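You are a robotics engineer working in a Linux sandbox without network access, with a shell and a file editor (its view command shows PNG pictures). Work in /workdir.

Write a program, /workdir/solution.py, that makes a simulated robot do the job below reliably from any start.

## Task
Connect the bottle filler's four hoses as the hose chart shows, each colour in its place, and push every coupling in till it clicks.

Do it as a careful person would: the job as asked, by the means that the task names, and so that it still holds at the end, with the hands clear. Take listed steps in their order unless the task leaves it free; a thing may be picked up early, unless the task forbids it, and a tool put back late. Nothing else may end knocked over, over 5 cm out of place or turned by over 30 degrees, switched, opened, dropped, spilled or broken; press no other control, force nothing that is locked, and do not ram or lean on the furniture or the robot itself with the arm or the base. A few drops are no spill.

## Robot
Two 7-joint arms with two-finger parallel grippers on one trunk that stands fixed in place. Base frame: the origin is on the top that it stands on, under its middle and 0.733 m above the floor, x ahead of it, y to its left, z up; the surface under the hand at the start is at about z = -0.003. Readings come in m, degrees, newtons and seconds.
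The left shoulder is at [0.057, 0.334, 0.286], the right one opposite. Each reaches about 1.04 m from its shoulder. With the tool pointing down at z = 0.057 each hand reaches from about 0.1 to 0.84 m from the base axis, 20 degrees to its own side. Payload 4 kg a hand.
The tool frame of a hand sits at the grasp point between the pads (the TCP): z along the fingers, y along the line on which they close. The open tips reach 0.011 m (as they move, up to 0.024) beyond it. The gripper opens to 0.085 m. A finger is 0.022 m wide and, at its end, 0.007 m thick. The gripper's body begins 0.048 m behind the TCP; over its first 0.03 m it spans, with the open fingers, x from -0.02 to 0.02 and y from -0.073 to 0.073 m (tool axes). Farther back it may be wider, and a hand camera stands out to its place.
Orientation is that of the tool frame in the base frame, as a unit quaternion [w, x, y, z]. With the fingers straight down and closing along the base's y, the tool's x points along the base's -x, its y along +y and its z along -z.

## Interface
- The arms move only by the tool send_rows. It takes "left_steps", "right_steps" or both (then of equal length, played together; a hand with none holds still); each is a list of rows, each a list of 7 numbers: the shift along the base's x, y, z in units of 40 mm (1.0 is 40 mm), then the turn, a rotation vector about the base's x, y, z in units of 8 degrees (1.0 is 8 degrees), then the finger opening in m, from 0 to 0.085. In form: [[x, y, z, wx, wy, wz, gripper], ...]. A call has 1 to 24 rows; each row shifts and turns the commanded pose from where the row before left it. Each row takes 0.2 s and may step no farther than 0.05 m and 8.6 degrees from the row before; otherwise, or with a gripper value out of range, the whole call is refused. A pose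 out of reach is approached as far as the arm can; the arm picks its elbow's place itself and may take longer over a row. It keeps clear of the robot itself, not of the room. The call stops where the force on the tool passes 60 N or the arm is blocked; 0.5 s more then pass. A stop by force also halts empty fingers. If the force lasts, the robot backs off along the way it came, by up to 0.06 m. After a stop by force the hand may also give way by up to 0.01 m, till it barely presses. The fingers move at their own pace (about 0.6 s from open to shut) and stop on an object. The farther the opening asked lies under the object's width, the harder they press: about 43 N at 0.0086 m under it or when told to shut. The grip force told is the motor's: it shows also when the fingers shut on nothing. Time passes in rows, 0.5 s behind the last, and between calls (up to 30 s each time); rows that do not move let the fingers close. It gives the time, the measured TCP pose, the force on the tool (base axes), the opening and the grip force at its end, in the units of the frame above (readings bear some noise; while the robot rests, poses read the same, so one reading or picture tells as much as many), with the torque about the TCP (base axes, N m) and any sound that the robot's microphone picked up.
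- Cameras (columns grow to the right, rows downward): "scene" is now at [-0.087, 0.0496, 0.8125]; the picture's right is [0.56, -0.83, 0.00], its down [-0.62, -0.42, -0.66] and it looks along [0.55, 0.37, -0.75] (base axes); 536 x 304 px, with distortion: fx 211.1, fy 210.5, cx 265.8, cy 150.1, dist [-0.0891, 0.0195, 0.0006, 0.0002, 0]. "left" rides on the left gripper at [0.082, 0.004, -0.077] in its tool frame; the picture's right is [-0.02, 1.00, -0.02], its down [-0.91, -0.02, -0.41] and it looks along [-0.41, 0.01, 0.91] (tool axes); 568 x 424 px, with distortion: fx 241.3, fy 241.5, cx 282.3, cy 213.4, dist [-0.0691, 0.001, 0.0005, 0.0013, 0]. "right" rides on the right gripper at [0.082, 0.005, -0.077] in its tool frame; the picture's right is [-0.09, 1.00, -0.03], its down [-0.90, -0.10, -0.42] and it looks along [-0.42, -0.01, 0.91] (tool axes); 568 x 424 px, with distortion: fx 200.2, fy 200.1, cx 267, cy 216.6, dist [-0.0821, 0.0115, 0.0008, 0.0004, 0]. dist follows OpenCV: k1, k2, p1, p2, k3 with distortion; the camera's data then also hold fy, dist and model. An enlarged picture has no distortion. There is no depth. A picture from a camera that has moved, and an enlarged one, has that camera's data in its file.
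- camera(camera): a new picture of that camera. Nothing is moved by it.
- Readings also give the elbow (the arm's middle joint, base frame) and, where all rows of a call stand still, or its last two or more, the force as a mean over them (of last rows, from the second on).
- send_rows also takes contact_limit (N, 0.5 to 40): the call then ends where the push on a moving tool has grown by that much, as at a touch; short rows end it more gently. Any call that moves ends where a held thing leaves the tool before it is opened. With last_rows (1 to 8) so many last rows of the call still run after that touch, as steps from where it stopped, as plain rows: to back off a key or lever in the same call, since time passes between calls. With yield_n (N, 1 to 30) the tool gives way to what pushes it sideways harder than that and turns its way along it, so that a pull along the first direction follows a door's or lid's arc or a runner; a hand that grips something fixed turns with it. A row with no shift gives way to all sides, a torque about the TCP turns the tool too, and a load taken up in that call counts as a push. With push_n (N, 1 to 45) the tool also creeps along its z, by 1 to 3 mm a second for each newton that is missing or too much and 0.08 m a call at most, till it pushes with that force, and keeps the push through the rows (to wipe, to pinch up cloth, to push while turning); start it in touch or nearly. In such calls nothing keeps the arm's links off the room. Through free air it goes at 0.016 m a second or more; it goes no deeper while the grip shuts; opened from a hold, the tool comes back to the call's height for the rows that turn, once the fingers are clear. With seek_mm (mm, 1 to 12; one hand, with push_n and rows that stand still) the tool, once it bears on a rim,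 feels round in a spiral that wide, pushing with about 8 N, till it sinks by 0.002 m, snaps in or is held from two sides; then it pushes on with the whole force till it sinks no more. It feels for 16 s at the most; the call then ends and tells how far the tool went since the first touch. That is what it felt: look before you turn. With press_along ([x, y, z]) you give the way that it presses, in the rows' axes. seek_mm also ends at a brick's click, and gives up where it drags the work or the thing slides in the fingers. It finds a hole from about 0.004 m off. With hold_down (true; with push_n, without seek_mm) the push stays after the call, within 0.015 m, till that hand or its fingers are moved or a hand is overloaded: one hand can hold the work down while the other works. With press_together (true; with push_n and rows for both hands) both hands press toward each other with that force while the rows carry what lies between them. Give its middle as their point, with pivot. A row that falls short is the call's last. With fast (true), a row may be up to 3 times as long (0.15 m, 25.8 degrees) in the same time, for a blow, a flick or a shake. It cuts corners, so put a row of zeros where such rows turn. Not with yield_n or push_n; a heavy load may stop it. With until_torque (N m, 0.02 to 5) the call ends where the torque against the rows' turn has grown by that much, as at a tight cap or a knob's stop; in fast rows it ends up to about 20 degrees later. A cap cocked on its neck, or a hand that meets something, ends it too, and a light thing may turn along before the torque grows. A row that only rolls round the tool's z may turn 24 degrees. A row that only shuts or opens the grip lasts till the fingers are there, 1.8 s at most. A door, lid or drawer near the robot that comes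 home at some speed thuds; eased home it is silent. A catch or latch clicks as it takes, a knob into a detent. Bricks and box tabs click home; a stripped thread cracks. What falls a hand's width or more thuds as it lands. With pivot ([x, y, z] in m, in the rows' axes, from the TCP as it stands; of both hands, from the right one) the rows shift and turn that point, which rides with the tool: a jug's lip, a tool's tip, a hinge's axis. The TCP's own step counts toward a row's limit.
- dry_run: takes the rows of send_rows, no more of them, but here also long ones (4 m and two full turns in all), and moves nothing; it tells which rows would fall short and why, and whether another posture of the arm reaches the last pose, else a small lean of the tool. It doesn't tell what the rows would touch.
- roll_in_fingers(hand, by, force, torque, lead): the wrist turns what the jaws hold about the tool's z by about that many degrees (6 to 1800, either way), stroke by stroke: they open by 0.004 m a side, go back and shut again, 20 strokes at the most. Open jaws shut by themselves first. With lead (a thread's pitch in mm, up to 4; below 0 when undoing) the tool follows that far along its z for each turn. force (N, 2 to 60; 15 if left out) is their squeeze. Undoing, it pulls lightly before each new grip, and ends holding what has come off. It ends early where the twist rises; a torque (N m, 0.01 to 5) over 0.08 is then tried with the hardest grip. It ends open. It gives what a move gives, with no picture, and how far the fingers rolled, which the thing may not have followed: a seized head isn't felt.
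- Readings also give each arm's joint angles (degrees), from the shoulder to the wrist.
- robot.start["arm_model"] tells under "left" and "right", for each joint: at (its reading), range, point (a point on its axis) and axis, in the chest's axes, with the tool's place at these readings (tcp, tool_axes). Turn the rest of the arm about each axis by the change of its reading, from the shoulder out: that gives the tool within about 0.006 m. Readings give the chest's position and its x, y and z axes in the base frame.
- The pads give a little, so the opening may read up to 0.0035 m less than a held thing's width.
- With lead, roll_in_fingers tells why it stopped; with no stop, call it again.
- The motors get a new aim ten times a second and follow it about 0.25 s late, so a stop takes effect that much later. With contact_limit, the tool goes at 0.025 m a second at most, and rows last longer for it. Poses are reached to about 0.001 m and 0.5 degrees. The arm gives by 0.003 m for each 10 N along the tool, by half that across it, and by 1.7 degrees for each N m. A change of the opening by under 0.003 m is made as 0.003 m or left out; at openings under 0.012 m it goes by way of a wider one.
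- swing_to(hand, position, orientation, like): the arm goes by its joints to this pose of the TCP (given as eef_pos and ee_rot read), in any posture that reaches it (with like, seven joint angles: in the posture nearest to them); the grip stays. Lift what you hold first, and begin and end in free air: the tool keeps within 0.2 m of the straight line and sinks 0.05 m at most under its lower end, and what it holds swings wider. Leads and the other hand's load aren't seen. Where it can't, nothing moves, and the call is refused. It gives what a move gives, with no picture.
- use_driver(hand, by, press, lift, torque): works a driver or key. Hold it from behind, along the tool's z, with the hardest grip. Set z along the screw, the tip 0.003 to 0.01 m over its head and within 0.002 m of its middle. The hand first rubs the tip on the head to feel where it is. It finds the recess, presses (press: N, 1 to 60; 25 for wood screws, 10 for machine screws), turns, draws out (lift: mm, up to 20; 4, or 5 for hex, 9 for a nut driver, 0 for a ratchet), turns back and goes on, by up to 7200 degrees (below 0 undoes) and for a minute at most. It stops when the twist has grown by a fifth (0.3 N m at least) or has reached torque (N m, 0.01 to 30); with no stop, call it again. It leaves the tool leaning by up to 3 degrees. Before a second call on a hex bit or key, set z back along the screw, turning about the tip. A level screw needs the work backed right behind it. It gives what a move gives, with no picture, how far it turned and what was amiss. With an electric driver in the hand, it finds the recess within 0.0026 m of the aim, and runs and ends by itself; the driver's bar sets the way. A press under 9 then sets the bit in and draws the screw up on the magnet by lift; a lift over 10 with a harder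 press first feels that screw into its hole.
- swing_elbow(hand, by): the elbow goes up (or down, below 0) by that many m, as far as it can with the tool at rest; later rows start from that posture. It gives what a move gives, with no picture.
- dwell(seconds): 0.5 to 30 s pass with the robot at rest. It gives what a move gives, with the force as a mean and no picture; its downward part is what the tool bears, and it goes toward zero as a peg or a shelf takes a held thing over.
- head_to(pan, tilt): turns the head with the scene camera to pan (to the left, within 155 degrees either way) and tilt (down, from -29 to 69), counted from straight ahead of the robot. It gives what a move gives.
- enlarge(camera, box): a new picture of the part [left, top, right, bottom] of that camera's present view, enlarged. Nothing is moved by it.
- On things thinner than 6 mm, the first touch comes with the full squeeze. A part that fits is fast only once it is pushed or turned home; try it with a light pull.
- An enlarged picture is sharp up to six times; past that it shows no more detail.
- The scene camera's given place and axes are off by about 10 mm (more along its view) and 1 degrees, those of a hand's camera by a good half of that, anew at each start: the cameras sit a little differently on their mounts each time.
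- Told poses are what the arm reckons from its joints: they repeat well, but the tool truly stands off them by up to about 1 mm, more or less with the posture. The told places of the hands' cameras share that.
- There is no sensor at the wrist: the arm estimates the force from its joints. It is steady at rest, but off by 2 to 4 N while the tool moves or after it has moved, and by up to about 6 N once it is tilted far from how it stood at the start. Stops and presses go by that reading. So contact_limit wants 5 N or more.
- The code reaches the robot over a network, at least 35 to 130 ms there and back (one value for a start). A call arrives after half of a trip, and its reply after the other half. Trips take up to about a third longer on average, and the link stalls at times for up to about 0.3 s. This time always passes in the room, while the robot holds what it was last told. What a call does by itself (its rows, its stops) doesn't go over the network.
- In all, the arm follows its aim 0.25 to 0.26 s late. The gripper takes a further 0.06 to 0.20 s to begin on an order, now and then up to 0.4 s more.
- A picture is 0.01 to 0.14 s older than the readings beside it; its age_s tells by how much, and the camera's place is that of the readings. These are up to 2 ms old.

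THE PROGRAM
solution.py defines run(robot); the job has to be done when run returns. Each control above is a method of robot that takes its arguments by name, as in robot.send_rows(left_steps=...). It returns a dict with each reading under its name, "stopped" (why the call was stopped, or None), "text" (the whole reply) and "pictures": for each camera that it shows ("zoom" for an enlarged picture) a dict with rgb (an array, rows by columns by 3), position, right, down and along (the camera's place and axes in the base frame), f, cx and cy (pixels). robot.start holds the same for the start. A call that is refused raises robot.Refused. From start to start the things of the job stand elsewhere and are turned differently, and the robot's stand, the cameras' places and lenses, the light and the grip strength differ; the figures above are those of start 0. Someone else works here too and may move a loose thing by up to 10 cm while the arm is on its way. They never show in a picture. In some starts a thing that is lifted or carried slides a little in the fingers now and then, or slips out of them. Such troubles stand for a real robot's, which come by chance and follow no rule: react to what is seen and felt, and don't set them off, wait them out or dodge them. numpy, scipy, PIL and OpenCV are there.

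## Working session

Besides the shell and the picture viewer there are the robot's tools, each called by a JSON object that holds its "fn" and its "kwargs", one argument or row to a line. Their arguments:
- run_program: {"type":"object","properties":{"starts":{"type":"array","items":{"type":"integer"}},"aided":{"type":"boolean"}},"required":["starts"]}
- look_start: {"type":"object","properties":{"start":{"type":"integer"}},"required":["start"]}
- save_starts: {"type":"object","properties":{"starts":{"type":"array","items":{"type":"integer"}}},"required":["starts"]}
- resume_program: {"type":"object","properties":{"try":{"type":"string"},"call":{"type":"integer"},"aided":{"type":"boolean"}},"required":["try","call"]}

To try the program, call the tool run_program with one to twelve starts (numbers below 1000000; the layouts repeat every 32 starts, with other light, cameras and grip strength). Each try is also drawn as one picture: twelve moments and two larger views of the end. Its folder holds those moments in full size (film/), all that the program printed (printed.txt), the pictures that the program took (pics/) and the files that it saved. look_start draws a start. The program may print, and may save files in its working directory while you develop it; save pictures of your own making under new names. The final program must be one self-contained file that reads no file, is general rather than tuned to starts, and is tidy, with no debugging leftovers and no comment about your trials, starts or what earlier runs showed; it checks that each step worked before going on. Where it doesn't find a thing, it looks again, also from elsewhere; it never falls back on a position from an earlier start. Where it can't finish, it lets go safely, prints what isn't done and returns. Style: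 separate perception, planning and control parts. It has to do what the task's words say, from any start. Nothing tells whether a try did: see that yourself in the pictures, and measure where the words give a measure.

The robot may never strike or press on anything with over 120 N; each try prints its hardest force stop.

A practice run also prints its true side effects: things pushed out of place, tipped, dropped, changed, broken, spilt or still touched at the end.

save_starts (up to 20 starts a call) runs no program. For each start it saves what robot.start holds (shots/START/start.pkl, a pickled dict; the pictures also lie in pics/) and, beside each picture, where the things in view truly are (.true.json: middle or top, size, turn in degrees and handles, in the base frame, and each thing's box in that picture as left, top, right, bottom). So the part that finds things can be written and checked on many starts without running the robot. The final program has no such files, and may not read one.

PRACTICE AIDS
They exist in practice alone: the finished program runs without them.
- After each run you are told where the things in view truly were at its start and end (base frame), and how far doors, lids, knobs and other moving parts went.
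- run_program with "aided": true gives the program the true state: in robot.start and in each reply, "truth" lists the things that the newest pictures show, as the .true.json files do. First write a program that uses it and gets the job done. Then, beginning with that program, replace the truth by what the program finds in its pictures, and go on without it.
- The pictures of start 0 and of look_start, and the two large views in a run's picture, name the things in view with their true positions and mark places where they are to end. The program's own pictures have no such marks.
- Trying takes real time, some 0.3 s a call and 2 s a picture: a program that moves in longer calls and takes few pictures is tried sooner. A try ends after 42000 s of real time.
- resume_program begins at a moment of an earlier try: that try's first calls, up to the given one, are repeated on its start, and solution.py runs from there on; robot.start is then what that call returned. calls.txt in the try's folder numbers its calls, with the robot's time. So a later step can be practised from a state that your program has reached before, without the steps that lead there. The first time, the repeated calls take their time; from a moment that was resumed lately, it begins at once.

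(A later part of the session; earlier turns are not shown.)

```bash
cd /workdir && sed -n 1,480p solution.py
```

```text
"""Connects the bottle filler's four hoses as the hose chart shows.

The file has five parts: geometry, perception (pictures to places), planning (places to
poses), control (poses to robot calls) and the job itself, which ties them together.
"""
import itertools
from collections import Counter
from dataclasses import dataclass, replace
from functools import lru_cache, partial

import cv2
import numpy as np
from scipy import ndimage
from scipy.cluster.hierarchy import fclusterdata
from scipy.optimize import least_squares
from scipy.sparse.csgraph import dijkstra, minimum_spanning_tree
from scipy.spatial import cKDTree
from scipy.spatial.transform import Rotation

# ======================================================================================
# Geometry
# ======================================================================================

UP = np.array([0.0, 0.0, 1.0])


def unit(vector):
    vector = np.asarray(vector, float)
    return vector / np.maximum(np.linalg.norm(vector, axis=-1, keepdims=True), 1e-12)


def length(vector):
    return np.linalg.norm(vector, axis=-1)


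def wrap(degrees):
    return (degrees + 180.0) % 360.0 - 180.0


def turn(axis, degrees):
    return Rotation.from_rotvec(unit(axis) * np.radians(degrees)).as_matrix()


def turn_between(first, second):
    """The rotation vector, in degrees, that takes one set of axes to another."""
    return Rotation.from_matrix(second @ first.T).as_rotvec(degrees=True)


def heading_of(way):
    return float(np.degrees(np.arctan2(way[1], way[0])))


def pitch_of(way):
    return float(np.degrees(np.arcsin(np.clip(way[2], -1, 1))))


def direction(heading, pitch=0.0):
    heading, pitch = np.radians([heading, pitch])
    return np.array([np.cos(heading) * np.cos(pitch), np.sin(heading) * np.cos(pitch), np.sin(pitch)])


def tool_axes(ahead, tilt, roll=0.0):
    """Axes of a tool whose fingers straddle the direction `ahead`, with its camera behind.

    At no tilt the fingers point down across that direction; tilt swings them forward
    along it, and roll turns the whole hand about it.
    """
    above = turn(ahead, roll) @ unit(UP - ahead * ahead[2])
    sin, cos = np.sin(np.radians(tilt)), np.cos(np.radians(tilt))
    x, z = -ahead * cos - above * sin, ahead * sin - above * cos
    return np.column_stack([x, np.cross(z, x), z])


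def lattice(low, high, count=2):
    """Points spread evenly through a box; with a count of two, its corners."""
    return np.array(list(itertools.product(*np.linspace(low, high, count).T)))


def evenly(line, step):
    """Points at equal steps along a line of points."""
    way = np.concatenate([[0], np.cumsum(length(np.diff(line, axis=0)))])
    return np.column_stack([np.interp(np.arange(0, way[-1] + 1e-9, step), way, column) for column in line.T])


def fit(residuals, guess, step, scale, loss="soft_l1"):
    """Robust least squares with slopes taken over a fixed step; gives values and residuals."""
    def slopes(values):
        return np.column_stack([(residuals(values + nudge) - residuals(values - nudge)) / (2 * step)
                                for nudge in np.eye(len(values)) * step])

    result = least_squares(residuals, guess, slopes, loss=loss, f_scale=scale, max_nfev=40,
                           ftol=1e-5, xtol=1e-5)
    return result.x, result.fun


@dataclass
class Pose:
    """A frame: its origin and its axes (as columns) in the parent frame."""
    at: np.ndarray
    axes: np.ndarray

    def outward(self, points):
        return np.asarray(points) @ self.axes.T + self.at

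    def inward(self, points):
        return (np.asarray(points) - self.at) @ self.axes

    def carry(self, child):
        return Pose(self.outward(child.at), self.axes @ child.axes)

    def inverse(self):
        return Pose(-self.at @ self.axes, self.axes.T)

    def shifted(self, by):
        return Pose(self.at + by, self.axes)


def small_motion(values):
    """A pose from a shift and a rotation vector."""
    return Pose(np.array(values[:3], float), Rotation.from_rotvec(values[3:]).as_matrix())


# ======================================================================================
# Perception: pictures
# ======================================================================================

def camera_pose(picture):
    axes = np.column_stack([picture["right"], picture["down"], picture["along"]])
    return Pose(np.array(picture["position"], float), Rotation.from_matrix(axes).as_matrix())


def sample_pixels(image, pixels):
    """A one-channel image's values at sub-pixel places."""
    return ndimage.map_coordinates(image, [pixels[..., 1], pixels[..., 0]], output=np.float32,
                                   order=1, mode="nearest")


@dataclass
class View:
    """A picture with its pinhole camera; `clear` marks the pixels that show the room."""
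    rgb: np.ndarray
    clear: np.ndarray
    camera: Pose
    focal: float
    centre: np.ndarray

    @classmethod
    def stitched(cls, tiles, low, high, focal):
        """Joins enlarged pictures from one standpoint; low and high bound the sight slopes."""
        size = tuple(int(extent) for extent in np.ceil((high - low) * focal))
        rgb, clear = np.zeros((*size[::-1], 3), np.uint8), np.zeros(size[::-1], np.uint8)
        for tile in tiles:
            zoom = focal / tile["f"]
            shift = -low * focal - zoom * np.array([tile["cx"], tile["cy"]])
            warp = np.column_stack([np.eye(2) * zoom, shift])
            colours = np.asarray(tile["rgb"], np.uint8)
            inside = cv2.warpAffine(np.full(colours.shape[:2], 255, np.uint8), warp, size) == 255
            rgb[inside], clear[inside] = cv2.warpAffine(colours, warp, size)[inside], 1
        return cls(rgb, clear, camera_pose(tiles[0]), focal, -low * focal)

    def corrected(self, arm_error, camera_error):
        return replace(self, camera=arm_error.carry(self.camera).carry(camera_error))

    def project(self, points):
        local = self.camera.inward(points)
        return self.centre + self.focal * local[..., :2] / np.maximum(local[..., 2:], 1e-3)

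    def depth(self, points):
        return (points - self.camera.at) @ self.camera.axes[:, 2]

    def rays(self, pixels):
        flat = (np.asarray(pixels, float) - self.centre) / self.focal
        return unit(np.concatenate([flat, np.ones_like(flat[..., :1])], -1) @ self.camera.axes.T)

    def sample(self, image, points):
        return sample_pixels(image, self.project(points))

    def shows(self, points):
        pixels = np.rint(self.project(points)).astype(int)
        within = np.clip(pixels, 0, np.array(self.clear.shape[::-1]) - 1)
        return (pixels == within).all(-1) & (self.clear[within[..., 1], within[..., 0]] > 0)

    def silhouette(self, solids):
        """The pixels covered by convex solids, each given by its corners."""
        covered = np.zeros_like(self.clear)
        for corners in solids:
            cv2.fillConvexPoly(covered, cv2.convexHull(self.project(corners).astype(np.int32)), 1)
        return covered > 0


# ======================================================================================
# Perception: the row of sockets
# ======================================================================================

SOCKET_NAMES = ("tank OUT", "pump IN", "pump OUT", "splitter IN", "splitter A", "splitter B",
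                "spout B", "spout A")
SOCKET_SPACING = np.array([0.0, 0.104, 0.166, 0.241, 0.295, 0.349, 0.428, 0.501])
SOCKET_HEIGHT = 0.054
HOLE_RADIUS, RING_RADIUS = 0.005, 0.012
# Each housing's sockets, half width and height.
HOUSINGS = (([0], 0.058, 0.175), ([1, 2], 0.062, 0.112), ([3, 4, 5], 0.086, 0.112),
            ([6, 7], 0.068, 0.112))
PUMP, SPLITTER = 1, 2


@dataclass
class Row:
    """The filler's eight sockets, from the tank to the last spout."""
    sockets: np.ndarray

    def __post_init__(self):
        middle = self.sockets.mean(0)
        along = np.linalg.svd((self.sockets - middle) * [1, 1, 0])[2][0]
        self.along = along * np.sign(along @ (self.sockets[-1] - self.sockets[0]))
        self.inward = np.cross(UP, self.along)
        places = (self.sockets - middle) @ self.along
        # The spans within the pump, the splitter and the spouts tell the size of all parts.
        spans = np.array([0, -1, 1, -1, 0, 1, -1, 1])
        self.scale = float(np.clip(spans @ places / (spans @ SOCKET_SPACING), 0.85, 1.15))
        self.height = SOCKET_HEIGHT * self.scale
        origin = middle + self.along * places[0] - self.height * UP
        # On the bench under the tank's socket: x along the row, y into the sockets.
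        self.frame = Pose(origin, np.column_stack([self.along, self.inward, UP]))

    def housings(self):
        """Boxes (low corner, high corner) round the tank, pump, splitter and spouts, in the row's frame."""
        places = self.frame.inward(self.sockets)
        boxes = []
        for numbers, half_width, top in HOUSINGS:
            middle = places[numbers].mean(0) * [1, 1, 0]
            boxes.append(middle + self.scale * np.array([[-half_width, 0, 0], [half_width, 0.11, top]]))
        return np.array(boxes)


def grey_of(view, blur):
    return cv2.GaussianBlur(view.rgb.astype(np.float32).mean(2), (0, 0), blur)


def face_circle(along, radius, count):
    angles = np.linspace(0, 2 * np.pi, count, endpoint=False)[:, None]
    return radius * (np.cos(angles) * along + np.sin(angles) * UP)


def ring_response(view, centres, along):
    """How much each place looks like a dark hole in an evenly light ring."""
    grey = grey_of(view, 0.7)
    hole = np.array([view.sample(grey, centres + offset)
                     for offset in face_circle(along, 0.5 * HOLE_RADIUS, 4)])
    ring = np.array([view.sample(grey, centres + offset)
                     for offset in face_circle(along, 0.48 * (HOLE_RADIUS + RING_RADIUS), 10)])
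    contrast = ring.mean(0) - hole.mean(0) - 2 * ring.std(0) - hole.std(0)
    return np.where(view.shows(centres), contrast / (ring.mean(0) + 5), -1.0)


def find_row(view):
    """The rough places of the sockets, from one standpoint; None if they are not all there."""
    x, y = np.meshgrid(np.arange(0.1, 1.1, 0.0015), np.arange(0.1, 0.7, 0.0018))
    grid = np.stack([x, y + view.camera.at[1], np.full_like(x, SOCKET_HEIGHT - 0.004)], -1)
    response = ring_response(view, grid, direction(0))
    is_peak = (response == ndimage.maximum_filter(response, 9)) & (response > 0.02)
    order = np.argsort(-response[is_peak])[:60]
    peaks = grid[is_peak][order]
    weights = np.minimum(response[is_peak][order] / 0.12, 1.0)

    best_score, best = 5.0, None
    for (i, j), (first, last) in itertools.product(((0, 7), (1, 6)), itertools.permutations(peaks, 2)):
        stride = (last - first) / (SOCKET_SPACING[j] - SOCKET_SPACING[i])
        if not 0.85 < length(stride) < 1.15 or abs(heading_of(stride)) > 25:
            continue
        guess = first + np.outer(SOCKET_SPACING - SOCKET_SPACING[i], stride)
        offsets = peaks - guess[:, None]
        misfit = (offsets @ stride / 0.014) ** 2 + (offsets @ np.cross(UP, stride) / 0.005) ** 2
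        votes = weights * np.exp(-misfit ** 2)
        if votes.max(1).sum() > best_score:
            best_score = votes.max(1).sum()
            best = np.where(votes.max(1)[:, None] > 0.2, peaks[votes.argmax(1)], guess)
    return None if best is None else Row(best)


def spot_socket(view, guess, along, window):
    """The pixel at the middle of the socket that lies within `window` of a guess, or None."""
    if not view.shows(guess + face_circle(along, RING_RADIUS + 0.002, 8)).all():
        return None
    steps = np.arange(-window, window, 0.0007)
    places = guess + steps[:, None, None] * along + steps[None, :, None] * UP
    response = ring_response(view, places, along)
    if response.max() < 0.05:
        return None
    rough = places[np.unravel_index(response.argmax(), response.shape)]
    grey = grey_of(view, 0.8)
    circles = np.array([face_circle(along, radius, 32) for radius in np.arange(0.002, 0.0135, 0.0005)])

    def unevenness(shift):
        values = view.sample(grey, rough + (shift[0] * along + shift[1] * UP) / 1000 + circles)
        return ((values - values.mean(1, keepdims=True)) / values.std()).ravel()

    shift, misfit = fit(unevenness, np.zeros(2), 0.05, 0.3)
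    if np.std(misfit) > 0.5 or length(shift) > 2.5:
        return None
    return view.project(rough + (shift[0] * along + shift[1] * UP) / 1000)


def calibrate(row, sightings):
    """Finds the sockets, the camera's mounting error and the errors of the joints' readings together.

    A sighting is (view with its told camera, the joints' twists, socket number, pixel). Gives
    the row, both errors and the typical miss of a sight line in metres.
    """
    views, twists, numbers, pixels = zip(*sightings)
    origins = np.array([view.camera.at for view in views])
    axes = np.array([view.camera.axes for view in views])
    seen = np.array([(pixel - view.centre) / view.focal for view, pixel in zip(views, pixels)])
    units = np.repeat([0.008, 0.012, 0.002, 0.05], [3, 3, 7, row.sockets.size])

    def unpack(values):
        camera_error, joint_errors, shifts = np.split(values * units, [6, 13])
        return Row(row.sockets + shifts.reshape(-1, 3)), small_motion(camera_error), joint_errors

    def misses(values):
        found, camera_error, joint_errors = unpack(values)
        places, strays = found.sockets[list(numbers)], joint_errors @ np.array(twists)
        told = places - strays[:, :3] - np.cross(strays[:, 3:], places)
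        local = camera_error.inward(np.einsum("ni,nij->nj", told - origins, axes))
        return local[:, :2] - seen * local[:, 2:]

    def residuals(values):
        found = unpack(values)[0]
        out_of_line = found.frame.inward(found.sockets)[:, 1:] - [0, found.height]
        return np.concatenate([misses(values).ravel() / 0.00012,
                               (out_of_line / [0.003, 0.0004]).ravel(), values])

    values, _ = fit(residuals, np.zeros(len(units)), 1e-4, 3.0)
    return *unpack(values), float(np.median(length(misses(values))))


# ======================================================================================
# Perception: colours and the hose chart
# ======================================================================================

COLOURS = ("red", "blue", "yellow", "green")
# Where each colour lies from a pale ground, as (log red/green, log blue/green).
TINTS = np.array([[1.0, 0.1], [-0.7, 0.7], [0.15, -1.1], [-0.8, -0.35]])


def chroma_of(view):
    logs = np.log(cv2.GaussianBlur(view.rgb.astype(np.float32), (0, 0), 0.8) + 6)
    return logs[..., [0, 2]] - logs[..., [1]]


def chroma_within(views, patch):
    return np.concatenate([chroma_of(view)[view.silhouette([patch]) & (view.clear > 0)] for view in views])


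class Palette:
    """The four hose colours as one camera sees them on one ground in this light."""

    def __init__(self, views, ground_patch, grey_patch):
        samples = chroma_within(views, ground_patch)
        self.ground = np.median(samples, 0)
        self.grey = np.median(chroma_within(views, grey_patch), 0)
        self.tints = self.ground + TINTS
        offsets = samples - self.ground
        for number, way in enumerate(unit(TINTS)):
            alike = offsets[(offsets @ way > 0.45) & (unit(offsets) @ way > 0.92)]
            if len(alike) > 60:
                purest = alike[alike @ way >= np.median(alike @ way)]
                self.tints[number] = self.ground + np.median(purest, 0)

    def masks(self, view):
        chroma = chroma_of(view)

        def share_from(origin):
            ways = self.tints - origin
            return (chroma - origin) @ np.float32(ways.T / length(ways) ** 2)

        shares = share_from(self.ground)
        is_tint = (shares > 0.3) & (shares == shares.max(-1, keepdims=True)) & (share_from(self.grey) > 0.4)
        return {colour: is_tint[..., number] & (view.clear > 0) for number, colour in enumerate(COLOURS)}


def bench_palette(views, row):
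    splitter_face = row.housings()[SPLITTER] * [1, 0, 1]
    return Palette(views, row.frame.outward(lattice([-0.08, -0.3, 0], [0.58, -0.025, 0])),
                   row.frame.outward(lattice(*splitter_face)))


def chart_patch(row):
    """Points of the space behind the filler in which its chart stands."""
    return row.frame.outward(lattice([-0.03, 0.27, 0.11], [0.52, 0.28, 0.36], 4))


def read_chart(view, row):
    """The colour that the chart gives to each socket, in the row's order; None if unclear.

    A line drawn along the chart just under the housings cuts each hose twice, in the
    order of their sockets. Many lines are tried, and those that do so vote.
    """
    patch = chart_patch(row)
    paper = 0.7 * patch + 0.3 * patch.mean(0)
    masks = Palette([view], paper, paper).masks(view)
    labels = sum((number + 1) * mask.astype(np.uint8) for number, mask in enumerate(masks.values()))
    across = np.arange(-0.27, 0.27, 0.001)[:, None]
    votes = Counter()
    for height, slope in itertools.product(np.arange(-0.12, 0.12, 0.002), np.arange(-0.12, 0.13, 0.02)):
        pixels = view.project(patch.mean(0) + across * (row.along + slope * UP) + height * UP)
        line = ndimage.map_coordinates(labels, pixels.T[::-1], order=0, mode="nearest")
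        runs = [(label, len(list(run))) for label, run in itertools.groupby(line)]
        bare = [not label and count >= 9 for label, count in runs]
        cuts = tuple(COLOURS[label - 1] for (label, count), before, behind in zip(runs[1:], bare, bare[2:])
                     if before and behind and 3 <= count <= 18)
        if sorted(cuts) == sorted(COLOURS * 2):
            votes[cuts] += 1
    for reading, count in votes.most_common(1):
        if count >= max(5, 0.7 * sum(votes.values())):
            return reading
    return None


# ======================================================================================
# Perception: hoses and their couplings
# ======================================================================================

BARREL_RADIUS, BARREL_HALF = 0.0085, 0.013
NECK_RADIUS, NECK_END = 0.0055, 0.021
STEM_LENGTH = 0.016
HOSE_RADIUS, HOSE_SPAN = 0.003, 0.355
LINE_STEP, CROSSING = 0.005, 0.006
BENCH_DEPTH = 0.30
PUMP_COLOUR = "blue"
LARGEST_GLINT = 200


@dataclass(eq=False)
class Coupling:
    """A hose end: the middle of its barrel and the way that its stem points; if not seen, only guessed."""
    colour: str
    at: np.ndarray
    ahead: np.ndarray
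    seen: bool = True

    @property
    def frame(self):
        side = unit(np.cross(UP + [1e-6, 0, 0], self.ahead))
        return Pose(self.at, np.column_stack([self.ahead, side, np.cross(self.ahead, side)]))

    def placed(self, pose):
        """This coupling, given in the frame of a pose, in that pose's parent frame."""
        return Coupling(self.colour, pose.outward(self.at), pose.axes @ self.ahead)


@dataclass(eq=False)
class Hose:
    """Points every LINE_STEP from a hose's tail to its head, and how many ends are in sockets, the tail first."""
    colour: str
    line: np.ndarray
    tail: Coupling
    head: Coupling
    plugged: int

    def reversed(self):
        return replace(self, line=self.line[::-1], tail=self.head, head=self.tail)


def lathe(profile):
    """Points on circles round the x axis, from (place, radius) pairs."""
    angles = np.linspace(0, 2 * np.pi, 32, endpoint=False)
    return np.array([[place, radius * np.cos(angle), radius * np.sin(angle)]
                     for place, radius in profile for angle in angles])


BARREL = lathe([(side * (BARREL_HALF - bevel), BARREL_RADIUS - 0.001 + bevel)
                for side in (-1, 1) for bevel in (0.0, 0.001)])
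NECK = lathe([(-BARREL_HALF, NECK_RADIUS + 0.0012), (-NECK_END - 0.002, NECK_RADIUS + 0.0012)])


class Sight:
    """What one view tells of one colour; in front of solids of the same colour it tells nothing."""

    def __init__(self, view, masks, colour, alike=()):
        self.view = view
```

```bash
cd /workdir && sed -n 480,960p solution.py
```

```text
        self.view = view
        own = masks[colour]
        doubtful = np.any([mask for other, mask in masks.items() if other != colour], 0) | (view.clear == 0)
        merged = own & view.silhouette(alike)
        own, doubtful = own & ~merged, doubtful | merged
        own = cv2.morphologyEx(cv2.medianBlur(own.astype(np.uint8), 3), cv2.MORPH_CLOSE, np.ones((3, 3)))
        _, gaps, sizes, _ = cv2.connectedComponentsWithStats(1 - own, connectivity=4)
        own[sizes[gaps, cv2.CC_STAT_AREA] < LARGEST_GLINT] = 1
        inside, outside = (cv2.distanceTransform(part, cv2.DIST_L2, 5) for part in (own, 1 - own))
        self.inset = cv2.GaussianBlur(np.where(own, inside - 0.5, 0.5 - np.minimum(outside, 200)), (0, 0), 0.7)
        self.doubtful = cv2.dilate(doubtful.astype(np.uint8), np.ones((5, 5)))

    def depth_inside(self, points):
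        """How far inside the colour's outline the points are seen, in metres."""
        return self.view.sample(self.inset, points) * self.view.depth(points) / self.view.focal

    def judges(self, points):
        return self.view.shows(points) & (self.view.sample(self.doubtful, points) < 0.5)

    def middle_rays(self):
        ridge = (self.inset > 0.8) & (self.inset > cv2.dilate(self.inset, np.ones((3, 3))) - 0.35)
        return self.view.rays(np.argwhere(ridge)[:, ::-1])

    def outline(self, coupling, scale):
        """Points of the barrel, in its own frame, on the part of its outline that can be judged."""
        frame = coupling.frame
        pixels = self.view.project(frame.outward(scale * BARREL)).astype(np.float32)
        hull = cv2.convexHull(pixels, returnPoints=False).ravel()
        hull = np.append(hull, hull[0])
        way = np.concatenate([[0], np.cumsum(length(np.diff(pixels[hull], axis=0)))])
        stops = np.linspace(0, way[-1], 48, endpoint=False)
        points = np.column_stack([np.interp(stops, way, column) for column in scale * BARREL[hull].T])
        neck = cv2.convexHull(self.view.project(frame.outward(scale * NECK)).astype(np.float32))
        free = [cv2.pointPolygonTest(neck, pixel.tolist(), False) < 0
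                for pixel in self.view.project(frame.outward(points))]
        return points[np.array(free) & self.judges(frame.outward(points))]


def fit_coupling(guess, sights, scale, leeway=(0.01, 0.01, 0.01, 20.0, 20.0)):
    """Lays a coupling's outline onto the pictures; gives it and the share of outline that fits.

    Leeway tells how far the guess may be off: along, beside and above it, in pitch and in heading.
    """
    start, units = guess.frame, np.array([0.001, 0.001, 0.001, 3.0, 3.0])
    values, misses = np.zeros(5), np.zeros(0)

    def frame_of(values):
        change = values * units
        return start.carry(Pose(change[:3], Rotation.from_rotvec([0, *change[3:]], degrees=True).as_matrix()))

    def residuals(values):
        frame = frame_of(values)
        return np.concatenate([sight.depth_inside(frame.outward(outline)) / 0.001
                               for sight, outline in zip(sights, outlines)] + [values * units / leeway])

    found = guess
    for softness in (2.0, 0.7, 0.5):
        outlines = [sight.outline(found, scale) for sight in sights]
        values, misses = fit(residuals, values, 0.15, softness, "cauchy")
        found = Coupling(guess.colour, frame_of(values).at, frame_of(values).axes[:, 0])
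    return found, np.sum(np.abs(misses[:-5]) < 1.0) / max(len(misses) - 5, 20)


def nose_rise(coupling, above, sight, scale):
    """How far along `above` a barrel's upper front edge is seen from where it should be, or None."""
    rises = np.arange(-0.01, 0.01, 0.0002)
    edge = coupling.at + scale * (BARREL_HALF * coupling.ahead + (BARREL_RADIUS - 0.0004) * above)
    inside = sight.depth_inside(edge + rises[:, None] * above)
    borders = np.flatnonzero((inside[:-12] > 0) & (inside[1:-11] <= 0) & (inside[12:] < -0.001))
    return rises[borders[-1]] if len(borders) else None


def trace_hose(sights, row):
    """Points along the middle of a hose, and its radius there, where the views agree."""
    heights = row.frame.at[2] + np.arange(-0.09, 0.15, 0.0012)
    points, radii = [], []
    for sight in sights:
        rays, eye = sight.middle_rays(), sight.view.camera.at
        rays = rays[::max(2, len(rays) // 800), None]
        tries = eye + rays * ((heights - eye[2]) / np.minimum(rays[..., 2], -0.1))[..., None]
        others = [other for other in sights if other is not sight]
        inside = np.array([other.depth_inside(tries) for other in others])
        shown = np.array([other.view.shows(tries) for other in others])
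        agrees = shown & (inside > 0.0005)
        denies = np.array([other.judges(tries) for other in others]) & (inside < -0.0015)
        along, into, up = np.moveaxis(row.frame.inward(tries), -1, 0)
        possible = (along > -0.25) & (along < 0.65) & ((up > -0.002) | (into < 0.03 - BENCH_DEPTH) | (along < -0.1))
        score = np.where(possible, (inside * agrees).sum(0) - denies.sum(0), -1.0)
        best = np.arange(len(tries)), score.argmax(1)
        good = score[best] > 0
        radius = np.minimum((inside * agrees).max(0)[best], sight.depth_inside(tries[best]))
        points.append(tries[best][good])
        radii.append(radius[good])
    points, radii = np.concatenate(points), np.concatenate(radii)
    keep = strands(points, row)
    return points[keep], radii[keep]


def strands(points, row):
    """Marks the points that form long strands, or lie on the bench next to one."""
    tree = cKDTree(points)
    keep = np.zeros(len(points), bool)
    crowded = tree.query_ball_point(points, 0.005, return_length=True) >= 4
    if not crowded.any():
        return keep
    groups = np.zeros(len(points), int)
    groups[crowded] = fclusterdata(points[crowded], 0.012, "distance")
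    for group in range(1, groups.max() + 1):
        keep[groups == group] = length(np.ptp(points[groups == group], axis=0)) > 0.065
    beside = cKDTree(points[keep]).query(points)[0] < 0.12
    return keep | (crowded & beside & (row.frame.inward(points)[:, 2] < 0.025))


def thread(points, first, last=None):
    """A smooth line through scattered points, from one place to another or as far as the points lead."""
    points = np.vstack([first, points] + ([] if last is None else [last]))
    tree = minimum_spanning_tree(length(points[:, None] - points) + 1e-6)
    if last is None:
        tree.data[tree.data > 0.13] = 0
        tree.eliminate_zeros()
    ways, parents = dijkstra(tree, directed=False, indices=0, return_predecessors=True)
    chain = [np.argmax(np.where(np.isfinite(ways), ways, -1)) if last is None else len(points) - 1]
    while chain[-1]:
        chain.append(parents[chain[-1]])
    rough = evenly(points[chain[::-1]], 0.003)
    return evenly(np.vstack([first, ndimage.gaussian_filter1d(rough, 2.0, axis=0), points[chain[0]]]), LINE_STEP)


def guessed_end(colour, line, beyond=0.0):
    ahead = unit((line[-1] - line[-8]) * [1, 1, 0])
    return Coupling(colour, line[-1] + beyond * ahead, ahead, seen=False)


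def find_couplings(colour, points, radii, sights, row):
    """The couplings of one colour: thick places of its hose that have a barrel's outline."""
    ways = np.array([direction(heading, pitch) for pitch in (0, -25, -50, -75, 25, 50)
                     for heading in range(0, 360, 10)])
    # From the hose over the barrel to past the stem: how far in or out of the colour each place lies.
    places = row.scale * np.array([-0.034, -0.026, -0.018, -0.006, 0.006, 0.02, 0.026])
    widths = row.scale * np.array([0.003, 0.003, 0.005, 0.007, 0.007, -0.003, -0.003])

    def likeliest(at, ways):
        spine = at + ways[:, None] * places[:, None]
        faults = sum((np.clip((widths - sight.depth_inside(spine)) * np.sign(widths), 0, 0.008)
                      * sight.judges(spine)).sum(1) for sight in sights)
        return Coupling(colour, at, ways[np.argmin(faults)])

    def fitted(guess):
        rough, _ = fit_coupling(guess, sights, row.scale)
        return fit_coupling(likeliest(rough.at, np.array([rough.ahead, -rough.ahead])), sights, row.scale)

    found, thick = [], radii > 0.6 * row.scale * BARREL_RADIUS
    for _ in range(5):
        if not thick.any():
            break
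        distance = length(points - points[np.argmax(radii * thick)])
        at = points[thick & (distance < 0.015)].mean(0)
        thick &= distance > 0.025
        coupling, match = fitted(likeliest(at, ways[:36]))
        if match < 0.85:
            coupling, match = max((coupling, match), fitted(likeliest(at, ways[36:])), key=lambda pair: pair[1])
        if match > 0.5 and all(length(coupling.at - other.at) > 0.014 for other, _ in found):
            found.append((settled(coupling, row), match))
    return [coupling for coupling, _ in sorted(found, key=lambda pair: -pair[1])[:2]]


def settled(coupling, row):
    """Limits a coupling's pitch to what its height over the bench allows."""
    _, into, up = row.frame.inward(coupling.at)
    spare = up - row.scale * BARREL_RADIUS
    if into < -BENCH_DEPTH + 0.02 or spare < -0.003:
        return coupling
    most = np.degrees(max(spare - 0.0005, 0) / BARREL_HALF)
    return replace(coupling, ahead=direction(heading_of(coupling.ahead),
                                             np.clip(pitch_of(coupling.ahead), -most, most)))


def seated(row, socket, colour, gap=0.0):
    """A coupling in line with a socket, its barrel that far from the face."""
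    return Coupling(colour, row.sockets[socket] - (row.scale * BARREL_HALF + gap) * row.inward, row.inward)


class Survey:
    """All hoses as they lie now, from views of several standpoints."""

    def __init__(self, views, palette, row):
        masks = [palette.masks(view) for view in views]
        pump = row.frame.outward(lattice(*row.housings()[PUMP] + [[-0.003], [0.003]]))
        self.views, self.row = views, row
        self.sights, self.points, self.radii, self.couplings = {}, {}, {}, []
        for colour in COLOURS:
            alike = [pump] if colour == PUMP_COLOUR else []
            self.sights[colour] = [Sight(view, mask, colour, alike) for view, mask in zip(views, masks)]
            points, radii = trace_hose(self.sights[colour], row)
            self.couplings += find_couplings(colour, points, radii, self.sights[colour], row)
            _, few = np.unique(np.rint(points / 0.003), axis=0, return_index=True)
            self.points[colour], self.radii[colour] = points[few], np.maximum(radii[few], HOSE_RADIUS)

    def hoses(self, plugs):
        """The hoses that are seen, given the couplings that are known to be in sockets."""
        found, count = [], round(HOSE_SPAN / LINE_STEP)
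        for colour, points in self.points.items():
            fixed = [plug for plug in plugs if plug.colour == colour]
            ends = fixed + [coupling for coupling in self.couplings if coupling.colour == colour
                            and all(length(coupling.at - plug.at) > 0.02 for plug in plugs)]
            if len(points) < 20:
                continue
            first = ends[0].at if ends else thread(points, points[0])[-1]
            line = thread(points, first, ends[1].at) if len(ends) > 1 else thread(points, first)[:count]
            if len(line) < count / 4:
                continue
            ends = ends or [guessed_end(colour, line[::-1])]
            if len(ends) == 1:
                ends.append(guessed_end(colour, line, LINE_STEP * (count - len(line))))
                line = evenly(np.vstack([line, ends[1].at]), LINE_STEP)
            # A coupling that seems to point back along its own hose has been misread.
            tail, head = (end if end in fixed or (way[-1] - way[-8]) @ end.ahead > 0 else guessed_end(colour, way)
                          for end, way in zip(ends, (line[::-1], line)))
            found.append(Hose(colour, line, tail, head, len(fixed)))
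        return found

    def stacked(self, hoses):
        """Pairs of colours where the first hose crosses over the second: it is higher, and seen unbroken."""
        def exposure(hose, crossing):
            near = hose.line[length(hose.line - crossing) < 0.016]
            return crossing[2] + np.mean([np.clip(sight.depth_inside(evenly(near, 0.002)).min(), -0.003, 0.002)
                                          for sight in self.sights[hose.colour]])

        pairs = set()
        for one, other in itertools.combinations(hoses, 2):
            apart = length(one.line[:, None, :2] - other.line[:, :2])
            least = apart.min(1)
            for index in np.flatnonzero((least < CROSSING) & (least == ndimage.minimum_filter1d(least, 11))):
                above = exposure(one, one.line[index]) > exposure(other, other.line[apart[index].argmin()])
                pairs.add((one.colour, other.colour) if above else (other.colour, one.colour))
        return pairs

    def is_empty(self, socket):
        return any(spot_socket(view, self.row.sockets[socket], self.row.along, 0.003) is not None
                   for view in self.views)

    def seat_gap(self, socket, colour):
        """How far the coupling in a socket stands off its face; None if none is made out there."""
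        fits = [fit_coupling(seated(self.row, socket, colour, gap), self.sights[colour], self.row.scale,
                             (0.01, 0.001, 0.0005, 2.0, 2.0)) for gap in (0.0, 0.009)]
        coupling, match = max(fits, key=lambda pair: pair[1])
        beside, gap, below = (seated(self.row, socket, colour).at - coupling.at) @ self.row.frame.axes
        return gap if match > 0.6 and np.hypot(beside, below) < 0.005 else None


# ======================================================================================
# Planning: the arms' reach
# ======================================================================================

class Kinematics:
    """Closed-form reach of one arm, taken as shoulder, elbow and wrist ball joints."""

    # The postures that are tried: the elbow's swivel, and the wrist bent the usual way (1) or over (-1).
    SWIVELS, BENDS = np.array(list(itertools.product(np.arange(-20.0, 90.0, 7.0), (1, -1)))).T
    STRAIGHTEST_ELBOW = 15.0
    LOWEST_ELBOW = 0.22

    def __init__(self, side, start):
        model = start["arm_model"][side]
        points = np.array(model["point"])
        self.chain = list(zip(points + start["chest position"], np.array(model["axis"]), model["at"]))
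        self.sign = 1.0 if side == "left" else -1.0
        self.shoulder = np.array([*points[0, :2], points[1, 2]]) + start["chest position"]
        self.upper = length(points[3] - points[1])
        self.fore = length(points[5] - points[3])
        self.hand = length(np.array(model["tcp"]) - points[5])
        self.limits = np.array(model["range"])
        self.limits[3, 0] = self.STRAIGHTEST_ELBOW
        if side == "right":
            self.limits[4, 1] = 120.0
        easy_swivel = 10.0 if side == "left" else 45.0
        self.unease = 0.05 * np.abs(self.SWIVELS - easy_swivel) + 17 * (self.BENDS < 0)

    def twists(self, joints):
        """The small motion of the hand, as a shift and a rotation vector, for a radian of each joint."""
        moved, found = small_motion(np.zeros(6)), []
        for (point, axis, rest), angle in zip(self.chain, joints):
            point, axis = moved.outward(point), moved.axes @ axis
            found.append([*np.cross(point, axis), *axis])
            rotation = turn(axis, angle - rest)
            moved = Pose(point - rotation @ point, rotation).carry(moved)
        return np.array(found)

    def solve(self, poses):
        """Joint angles [pose, posture, joint] and the room left to their limits [pose, posture]."""
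        axes = np.array([pose.axes for pose in poses])
        reach = np.array([pose.at for pose in poses]) - self.hand * axes[:, :, 2] - self.shoulder
        wanted = length(reach)[:, None, None]
        span = np.clip(wanted, 0.12, self.upper + self.fore - 1e-4)
        line = unit(reach)[:, None]
        above = unit(UP - line * line[..., 2:])
        swivel = np.radians(self.SWIVELS)[None, :, None]
        along = (self.upper ** 2 - self.fore ** 2 + span ** 2) / (2 * span)
        elbow = along * line + np.sqrt(self.upper ** 2 - along ** 2) * (
            np.cos(swivel) * above + np.sin(swivel) * self.sign * np.cross(above, line))

        frame = np.broadcast_to(np.eye(3), elbow.shape + (3,))
        angles = []
        for link, bend in ((elbow, 1), (span * line - elbow, 1),
                           (axes[:, None, :, 2] + 0 * elbow, self.sign * self.BENDS)):
            local = np.einsum("psij,psi->psj", frame, unit(link))
            pair = np.stack([np.arctan2(bend * local[..., 1], bend * local[..., 0]),
                             bend * np.arccos(np.clip(local[..., 2], -1, 1))], -1)
            frame = frame @ Rotation.from_euler("ZY", pair.reshape(-1, 2)).as_matrix().reshape(frame.shape)
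            angles += [self.sign * pair[..., 0], pair[..., 1]]
        local = np.einsum("psij,pi->psj", frame, -axes[:, :, 0])
        angles.append(self.sign * np.arctan2(local[..., 1], local[..., 0]))
        joints = np.degrees(np.stack(angles, -1)) * [-1, 1, 1, 1, 1, 1, 1]

        room = np.minimum(joints - self.limits[:, 0], self.limits[:, 1] - joints).min(-1)
        room -= 1000 * np.maximum(wanted - span, 0)[..., 0]
        return joints, np.minimum(room, 300 * (elbow[..., 2] + self.shoulder[2] - self.LOWEST_ELBOW))

    def room(self, poses, least_bend=-1):
        """For each pose by itself, the most room to the joints' limits that a posture leaves."""
        return self.solve(poses)[1][:, self.BENDS >= least_bend].max(1)

    def posture(self, poses):
        """The best posture at the first pose for going on through the others.

        Gives the joint angles and the least room, in degrees, to a joint's limit on the way.
        """
        joints, room = self.solve(poses)
        near = np.abs(self.SWIVELS[:, None] - self.SWIVELS) < 15
        best = room[-1]
        for step in range(len(poses) - 2, -1, -1):
            jump = np.abs(joints[step][:, None] - joints[step + 1][None]).max(-1)
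            best = np.minimum(room[step], np.where(near & (jump < 60), best, -90).max(1))
        pick = np.argmax(np.minimum(best, 25) - self.unease)
        return joints[0, pick], best[pick]

    def over(self, pose):
        """The place in free air above a pose; nearer to the shoulder where the arm would be stretched."""
        high = pose.shifted(UP * max(0.17 - pose.at[2], 0.03))
        poses = [high.shifted(back * unit((self.shoulder - pose.at) * [1, 1, 0])) for back in (0.0, 0.02, 0.04, 0.07)]
        return poses[np.argmax(np.minimum(self.room(poses), 14))]


# ======================================================================================
# Planning: room for the hand
# ======================================================================================

def tip_reach(opening):
    """How far the finger tips stand beyond the TCP."""
    return 0.024 - 0.013 * (opening / 0.085) ** 2.5


def finger_boxes(opening):
    """Both fingers as stacks of boxes (low corner, high corner) in the tool frame."""
    tip, inner = tip_reach(max(opening, 0.0)), opening / 2
    knuckle = 0.064 + 0.2 * inner
    # From the tip backward: the end of each step, its half width and its outer face.
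    steps = [(0.012, 0.011, inner + 0.008), (0.026, 0.011, inner + 0.013),
             (0.040, 0.012, inner + 0.019), (0.056, 0.019, inner + 0.036),
             (0.072, 0.020, (inner + 0.040 + knuckle) / 2), (0.105, 0.022, knuckle)]
    boxes, start = [], 0.0
    for end, half, outer in steps:
        boxes += [[[-half, inner, tip - end], [half, outer, tip - start]],
                  [[-half, -outer, tip - end], [half, -inner, tip - start]]]
        start = end
    return np.array(boxes)


PALM_BOXES = np.array([[[-0.02, -0.04, -0.085], [0.02, 0.04, -0.048]],
                       [[-0.062, -0.046, -0.20], [0.08, 0.046, -0.08]],
                       [[0.07, -0.02, -0.11], [0.107, 0.026, -0.068]]])


def distance_to_boxes(points, boxes):
    """Each point's distance to the nearest of the boxes; negative inside."""
    beyond = np.maximum(boxes[:, 0] - points[..., None, :], points[..., None, :] - boxes[:, 1])
    return (length(np.maximum(beyond, 0)) + np.minimum(beyond.max(-1), 0)).min(-1)


@lru_cache(maxsize=None)
def hand_points(opening):
    return np.concatenate([lattice(*box) for box in finger_boxes(opening)]
                          + [lattice(*box, 5) for box in PALM_BOXES])


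class Space:
    """What the hand has to keep clear of: the filler, the neighbouring workplace and the hoses."""

    def __init__(self, row, survey, filled):
        self.row = row
        housings = row.housings()
        feet = housings.mean(1, keepdims=True) * [1, 0, 0] + [[-0.011, -0.022, 0], [0.011, 0, 0.003]]
        superstructure = [[-0.06, 0.012, 0], [0.55, 0.4, 0.19]]
        neighbours = [[0.59, -0.3, 0], [1.0, 0.4, 0.13]]
        plugs = [place + [[-0.009, -0.036, -0.009], [0.009, 0, 0.009]]
                 for place in row.frame.inward(row.sockets)[sorted(filled)]]
        self.fixtures = np.array([*housings, *feet, superstructure, neighbours, *plugs])

        points, radii, owners = [], [], []
        for colour in COLOURS:
            points += list(survey.points[colour])
            radii += list(survey.radii[colour])
            for coupling in survey.couplings:
                if coupling.colour == colour:
                    points += [coupling.at + row.scale * place * coupling.ahead
                               for place in (-0.008, 0.0, 0.008, 0.018, 0.025)]
                    radii += [row.scale * BARREL_RADIUS] * 3 + [0.004] * 2
            owners += [colour] * (len(points) - len(owners))
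        self.points, self.radii = np.reshape(points, (-1, 3)), np.array(radii)
        self.owners = np.array(owners, dtype=str)
        self.places = row.frame.inward(self.points)
        self.lying = self.places[:, 2] < 0.02

    def clearance(self, poses, opening):
        """The least distance between the hand and anything fixed."""
        points = np.array([pose.outward(hand_points(opening)) for pose in poses])
        return distance_to_boxes(self.row.frame.inward(points), self.fixtures).min()

    def intrusion(self, poses, opening, among, extra_boxes=()):
        """How deep the hand goes into hoses that lie on the bench, and into raised ones."""
        boxes = np.array([*finger_boxes(opening), *PALM_BOXES, *extra_boxes])
        local = np.array([pose.inward(self.points[among]) for pose in poses])
        depth = self.radii[among] + 0.001 - distance_to_boxes(local, boxes).min(0)
        return depth[self.lying[among]].max(initial=0), depth[~self.lying[among]].max(initial=0)


def viewpoint(hand, row, standpoint, region):
    """The tool pose that shows the most of a region from near a standpoint in the row's frame."""
    wanted = row.frame.outward(standpoint)
    homeward = unit((hand.kinematics.shoulder - wanted) * [1, 1, 0])
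    poses, costs = [], []
    for heading, tilt, roll, retreat in itertools.product(
            (70, 90, 110), range(-25, 67, 7), range(-30, 21, 10), (-0.05, 0.0, 0.05, 0.1, 0.16)):
        axes = row.frame.axes @ tool_axes(direction(heading), tilt, roll)
        pose = Pose(wanted + retreat * homeward - axes @ hand.mount.at, axes)
        local = pose.carry(hand.mount).inward(region)
        slopes = local[:, :2] / np.maximum(local[:, 2:], 0.01)
        above_fingers = [hand.field[1, 0], 0.22]
        shown = ((slopes > hand.field[0]) & (slopes < above_fingers)).all(1).mean()
        from_other = length((pose.outward([0, 0, -hand.kinematics.hand]) - hand.other_hand)[:2])
        poses.append(pose)
        costs.append(3 * abs(retreat) - shown + 0.05 * np.ptp(slopes, axis=0).prod() + 5 * max(0.2 - from_other, 0))
    cramped = np.maximum(18 - hand.kinematics.room(poses, least_bend=1), 0)
    return poses[np.argmin(np.array(costs) + 0.05 * cramped)]


# ======================================================================================
# Planning: the trouble ahead
# ======================================================================================
# Costs are in one loose unit throughout: 1.5 is an extra move, 3 means that trouble is likely.

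@dataclass(eq=False)
class Lie:
    """How a hose lies: places in the row's frame from its tail to its head, the end to be handled.

    `plugged` counts the ends in sockets, the tail first; `snags` are known extra costs of taking either end.
    """
    colour: str
    line: np.ndarray
    plugged: int = 0
    snags: tuple = (0.0, 0.0)

    def reversed(self):
        return replace(self, line=self.line[::-1], snags=self.snags[::-1])

    def crosses(self, other):
        return length(self.line[:, None, :2] - other.line[:, :2]).min() < CROSSING

    def fences(self, place):
        return self.plugged == 2 and cv2.pointPolygonTest(np.float32(self.line[:, :2] * 1000),
                                                          (place[:2] * 1000).tolist(), False) > 0

    def hindrance(self, place):
        """How much this hose is in the way of a hand that picks an end up at a place."""
        gaps = length(self.line[:, :2] - place[:2]) - np.interp(self.line[:, 2], [0.012, 0.035], [0.018, 0.036])
        return max(np.interp(gaps.min(), [0.0, 0.025], [3.0, 0.0]), 2.0 * self.fences(place))


class Outlook:
    """A rough forecast of how moves leave the hoses, and of the trouble that then remains."""
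```

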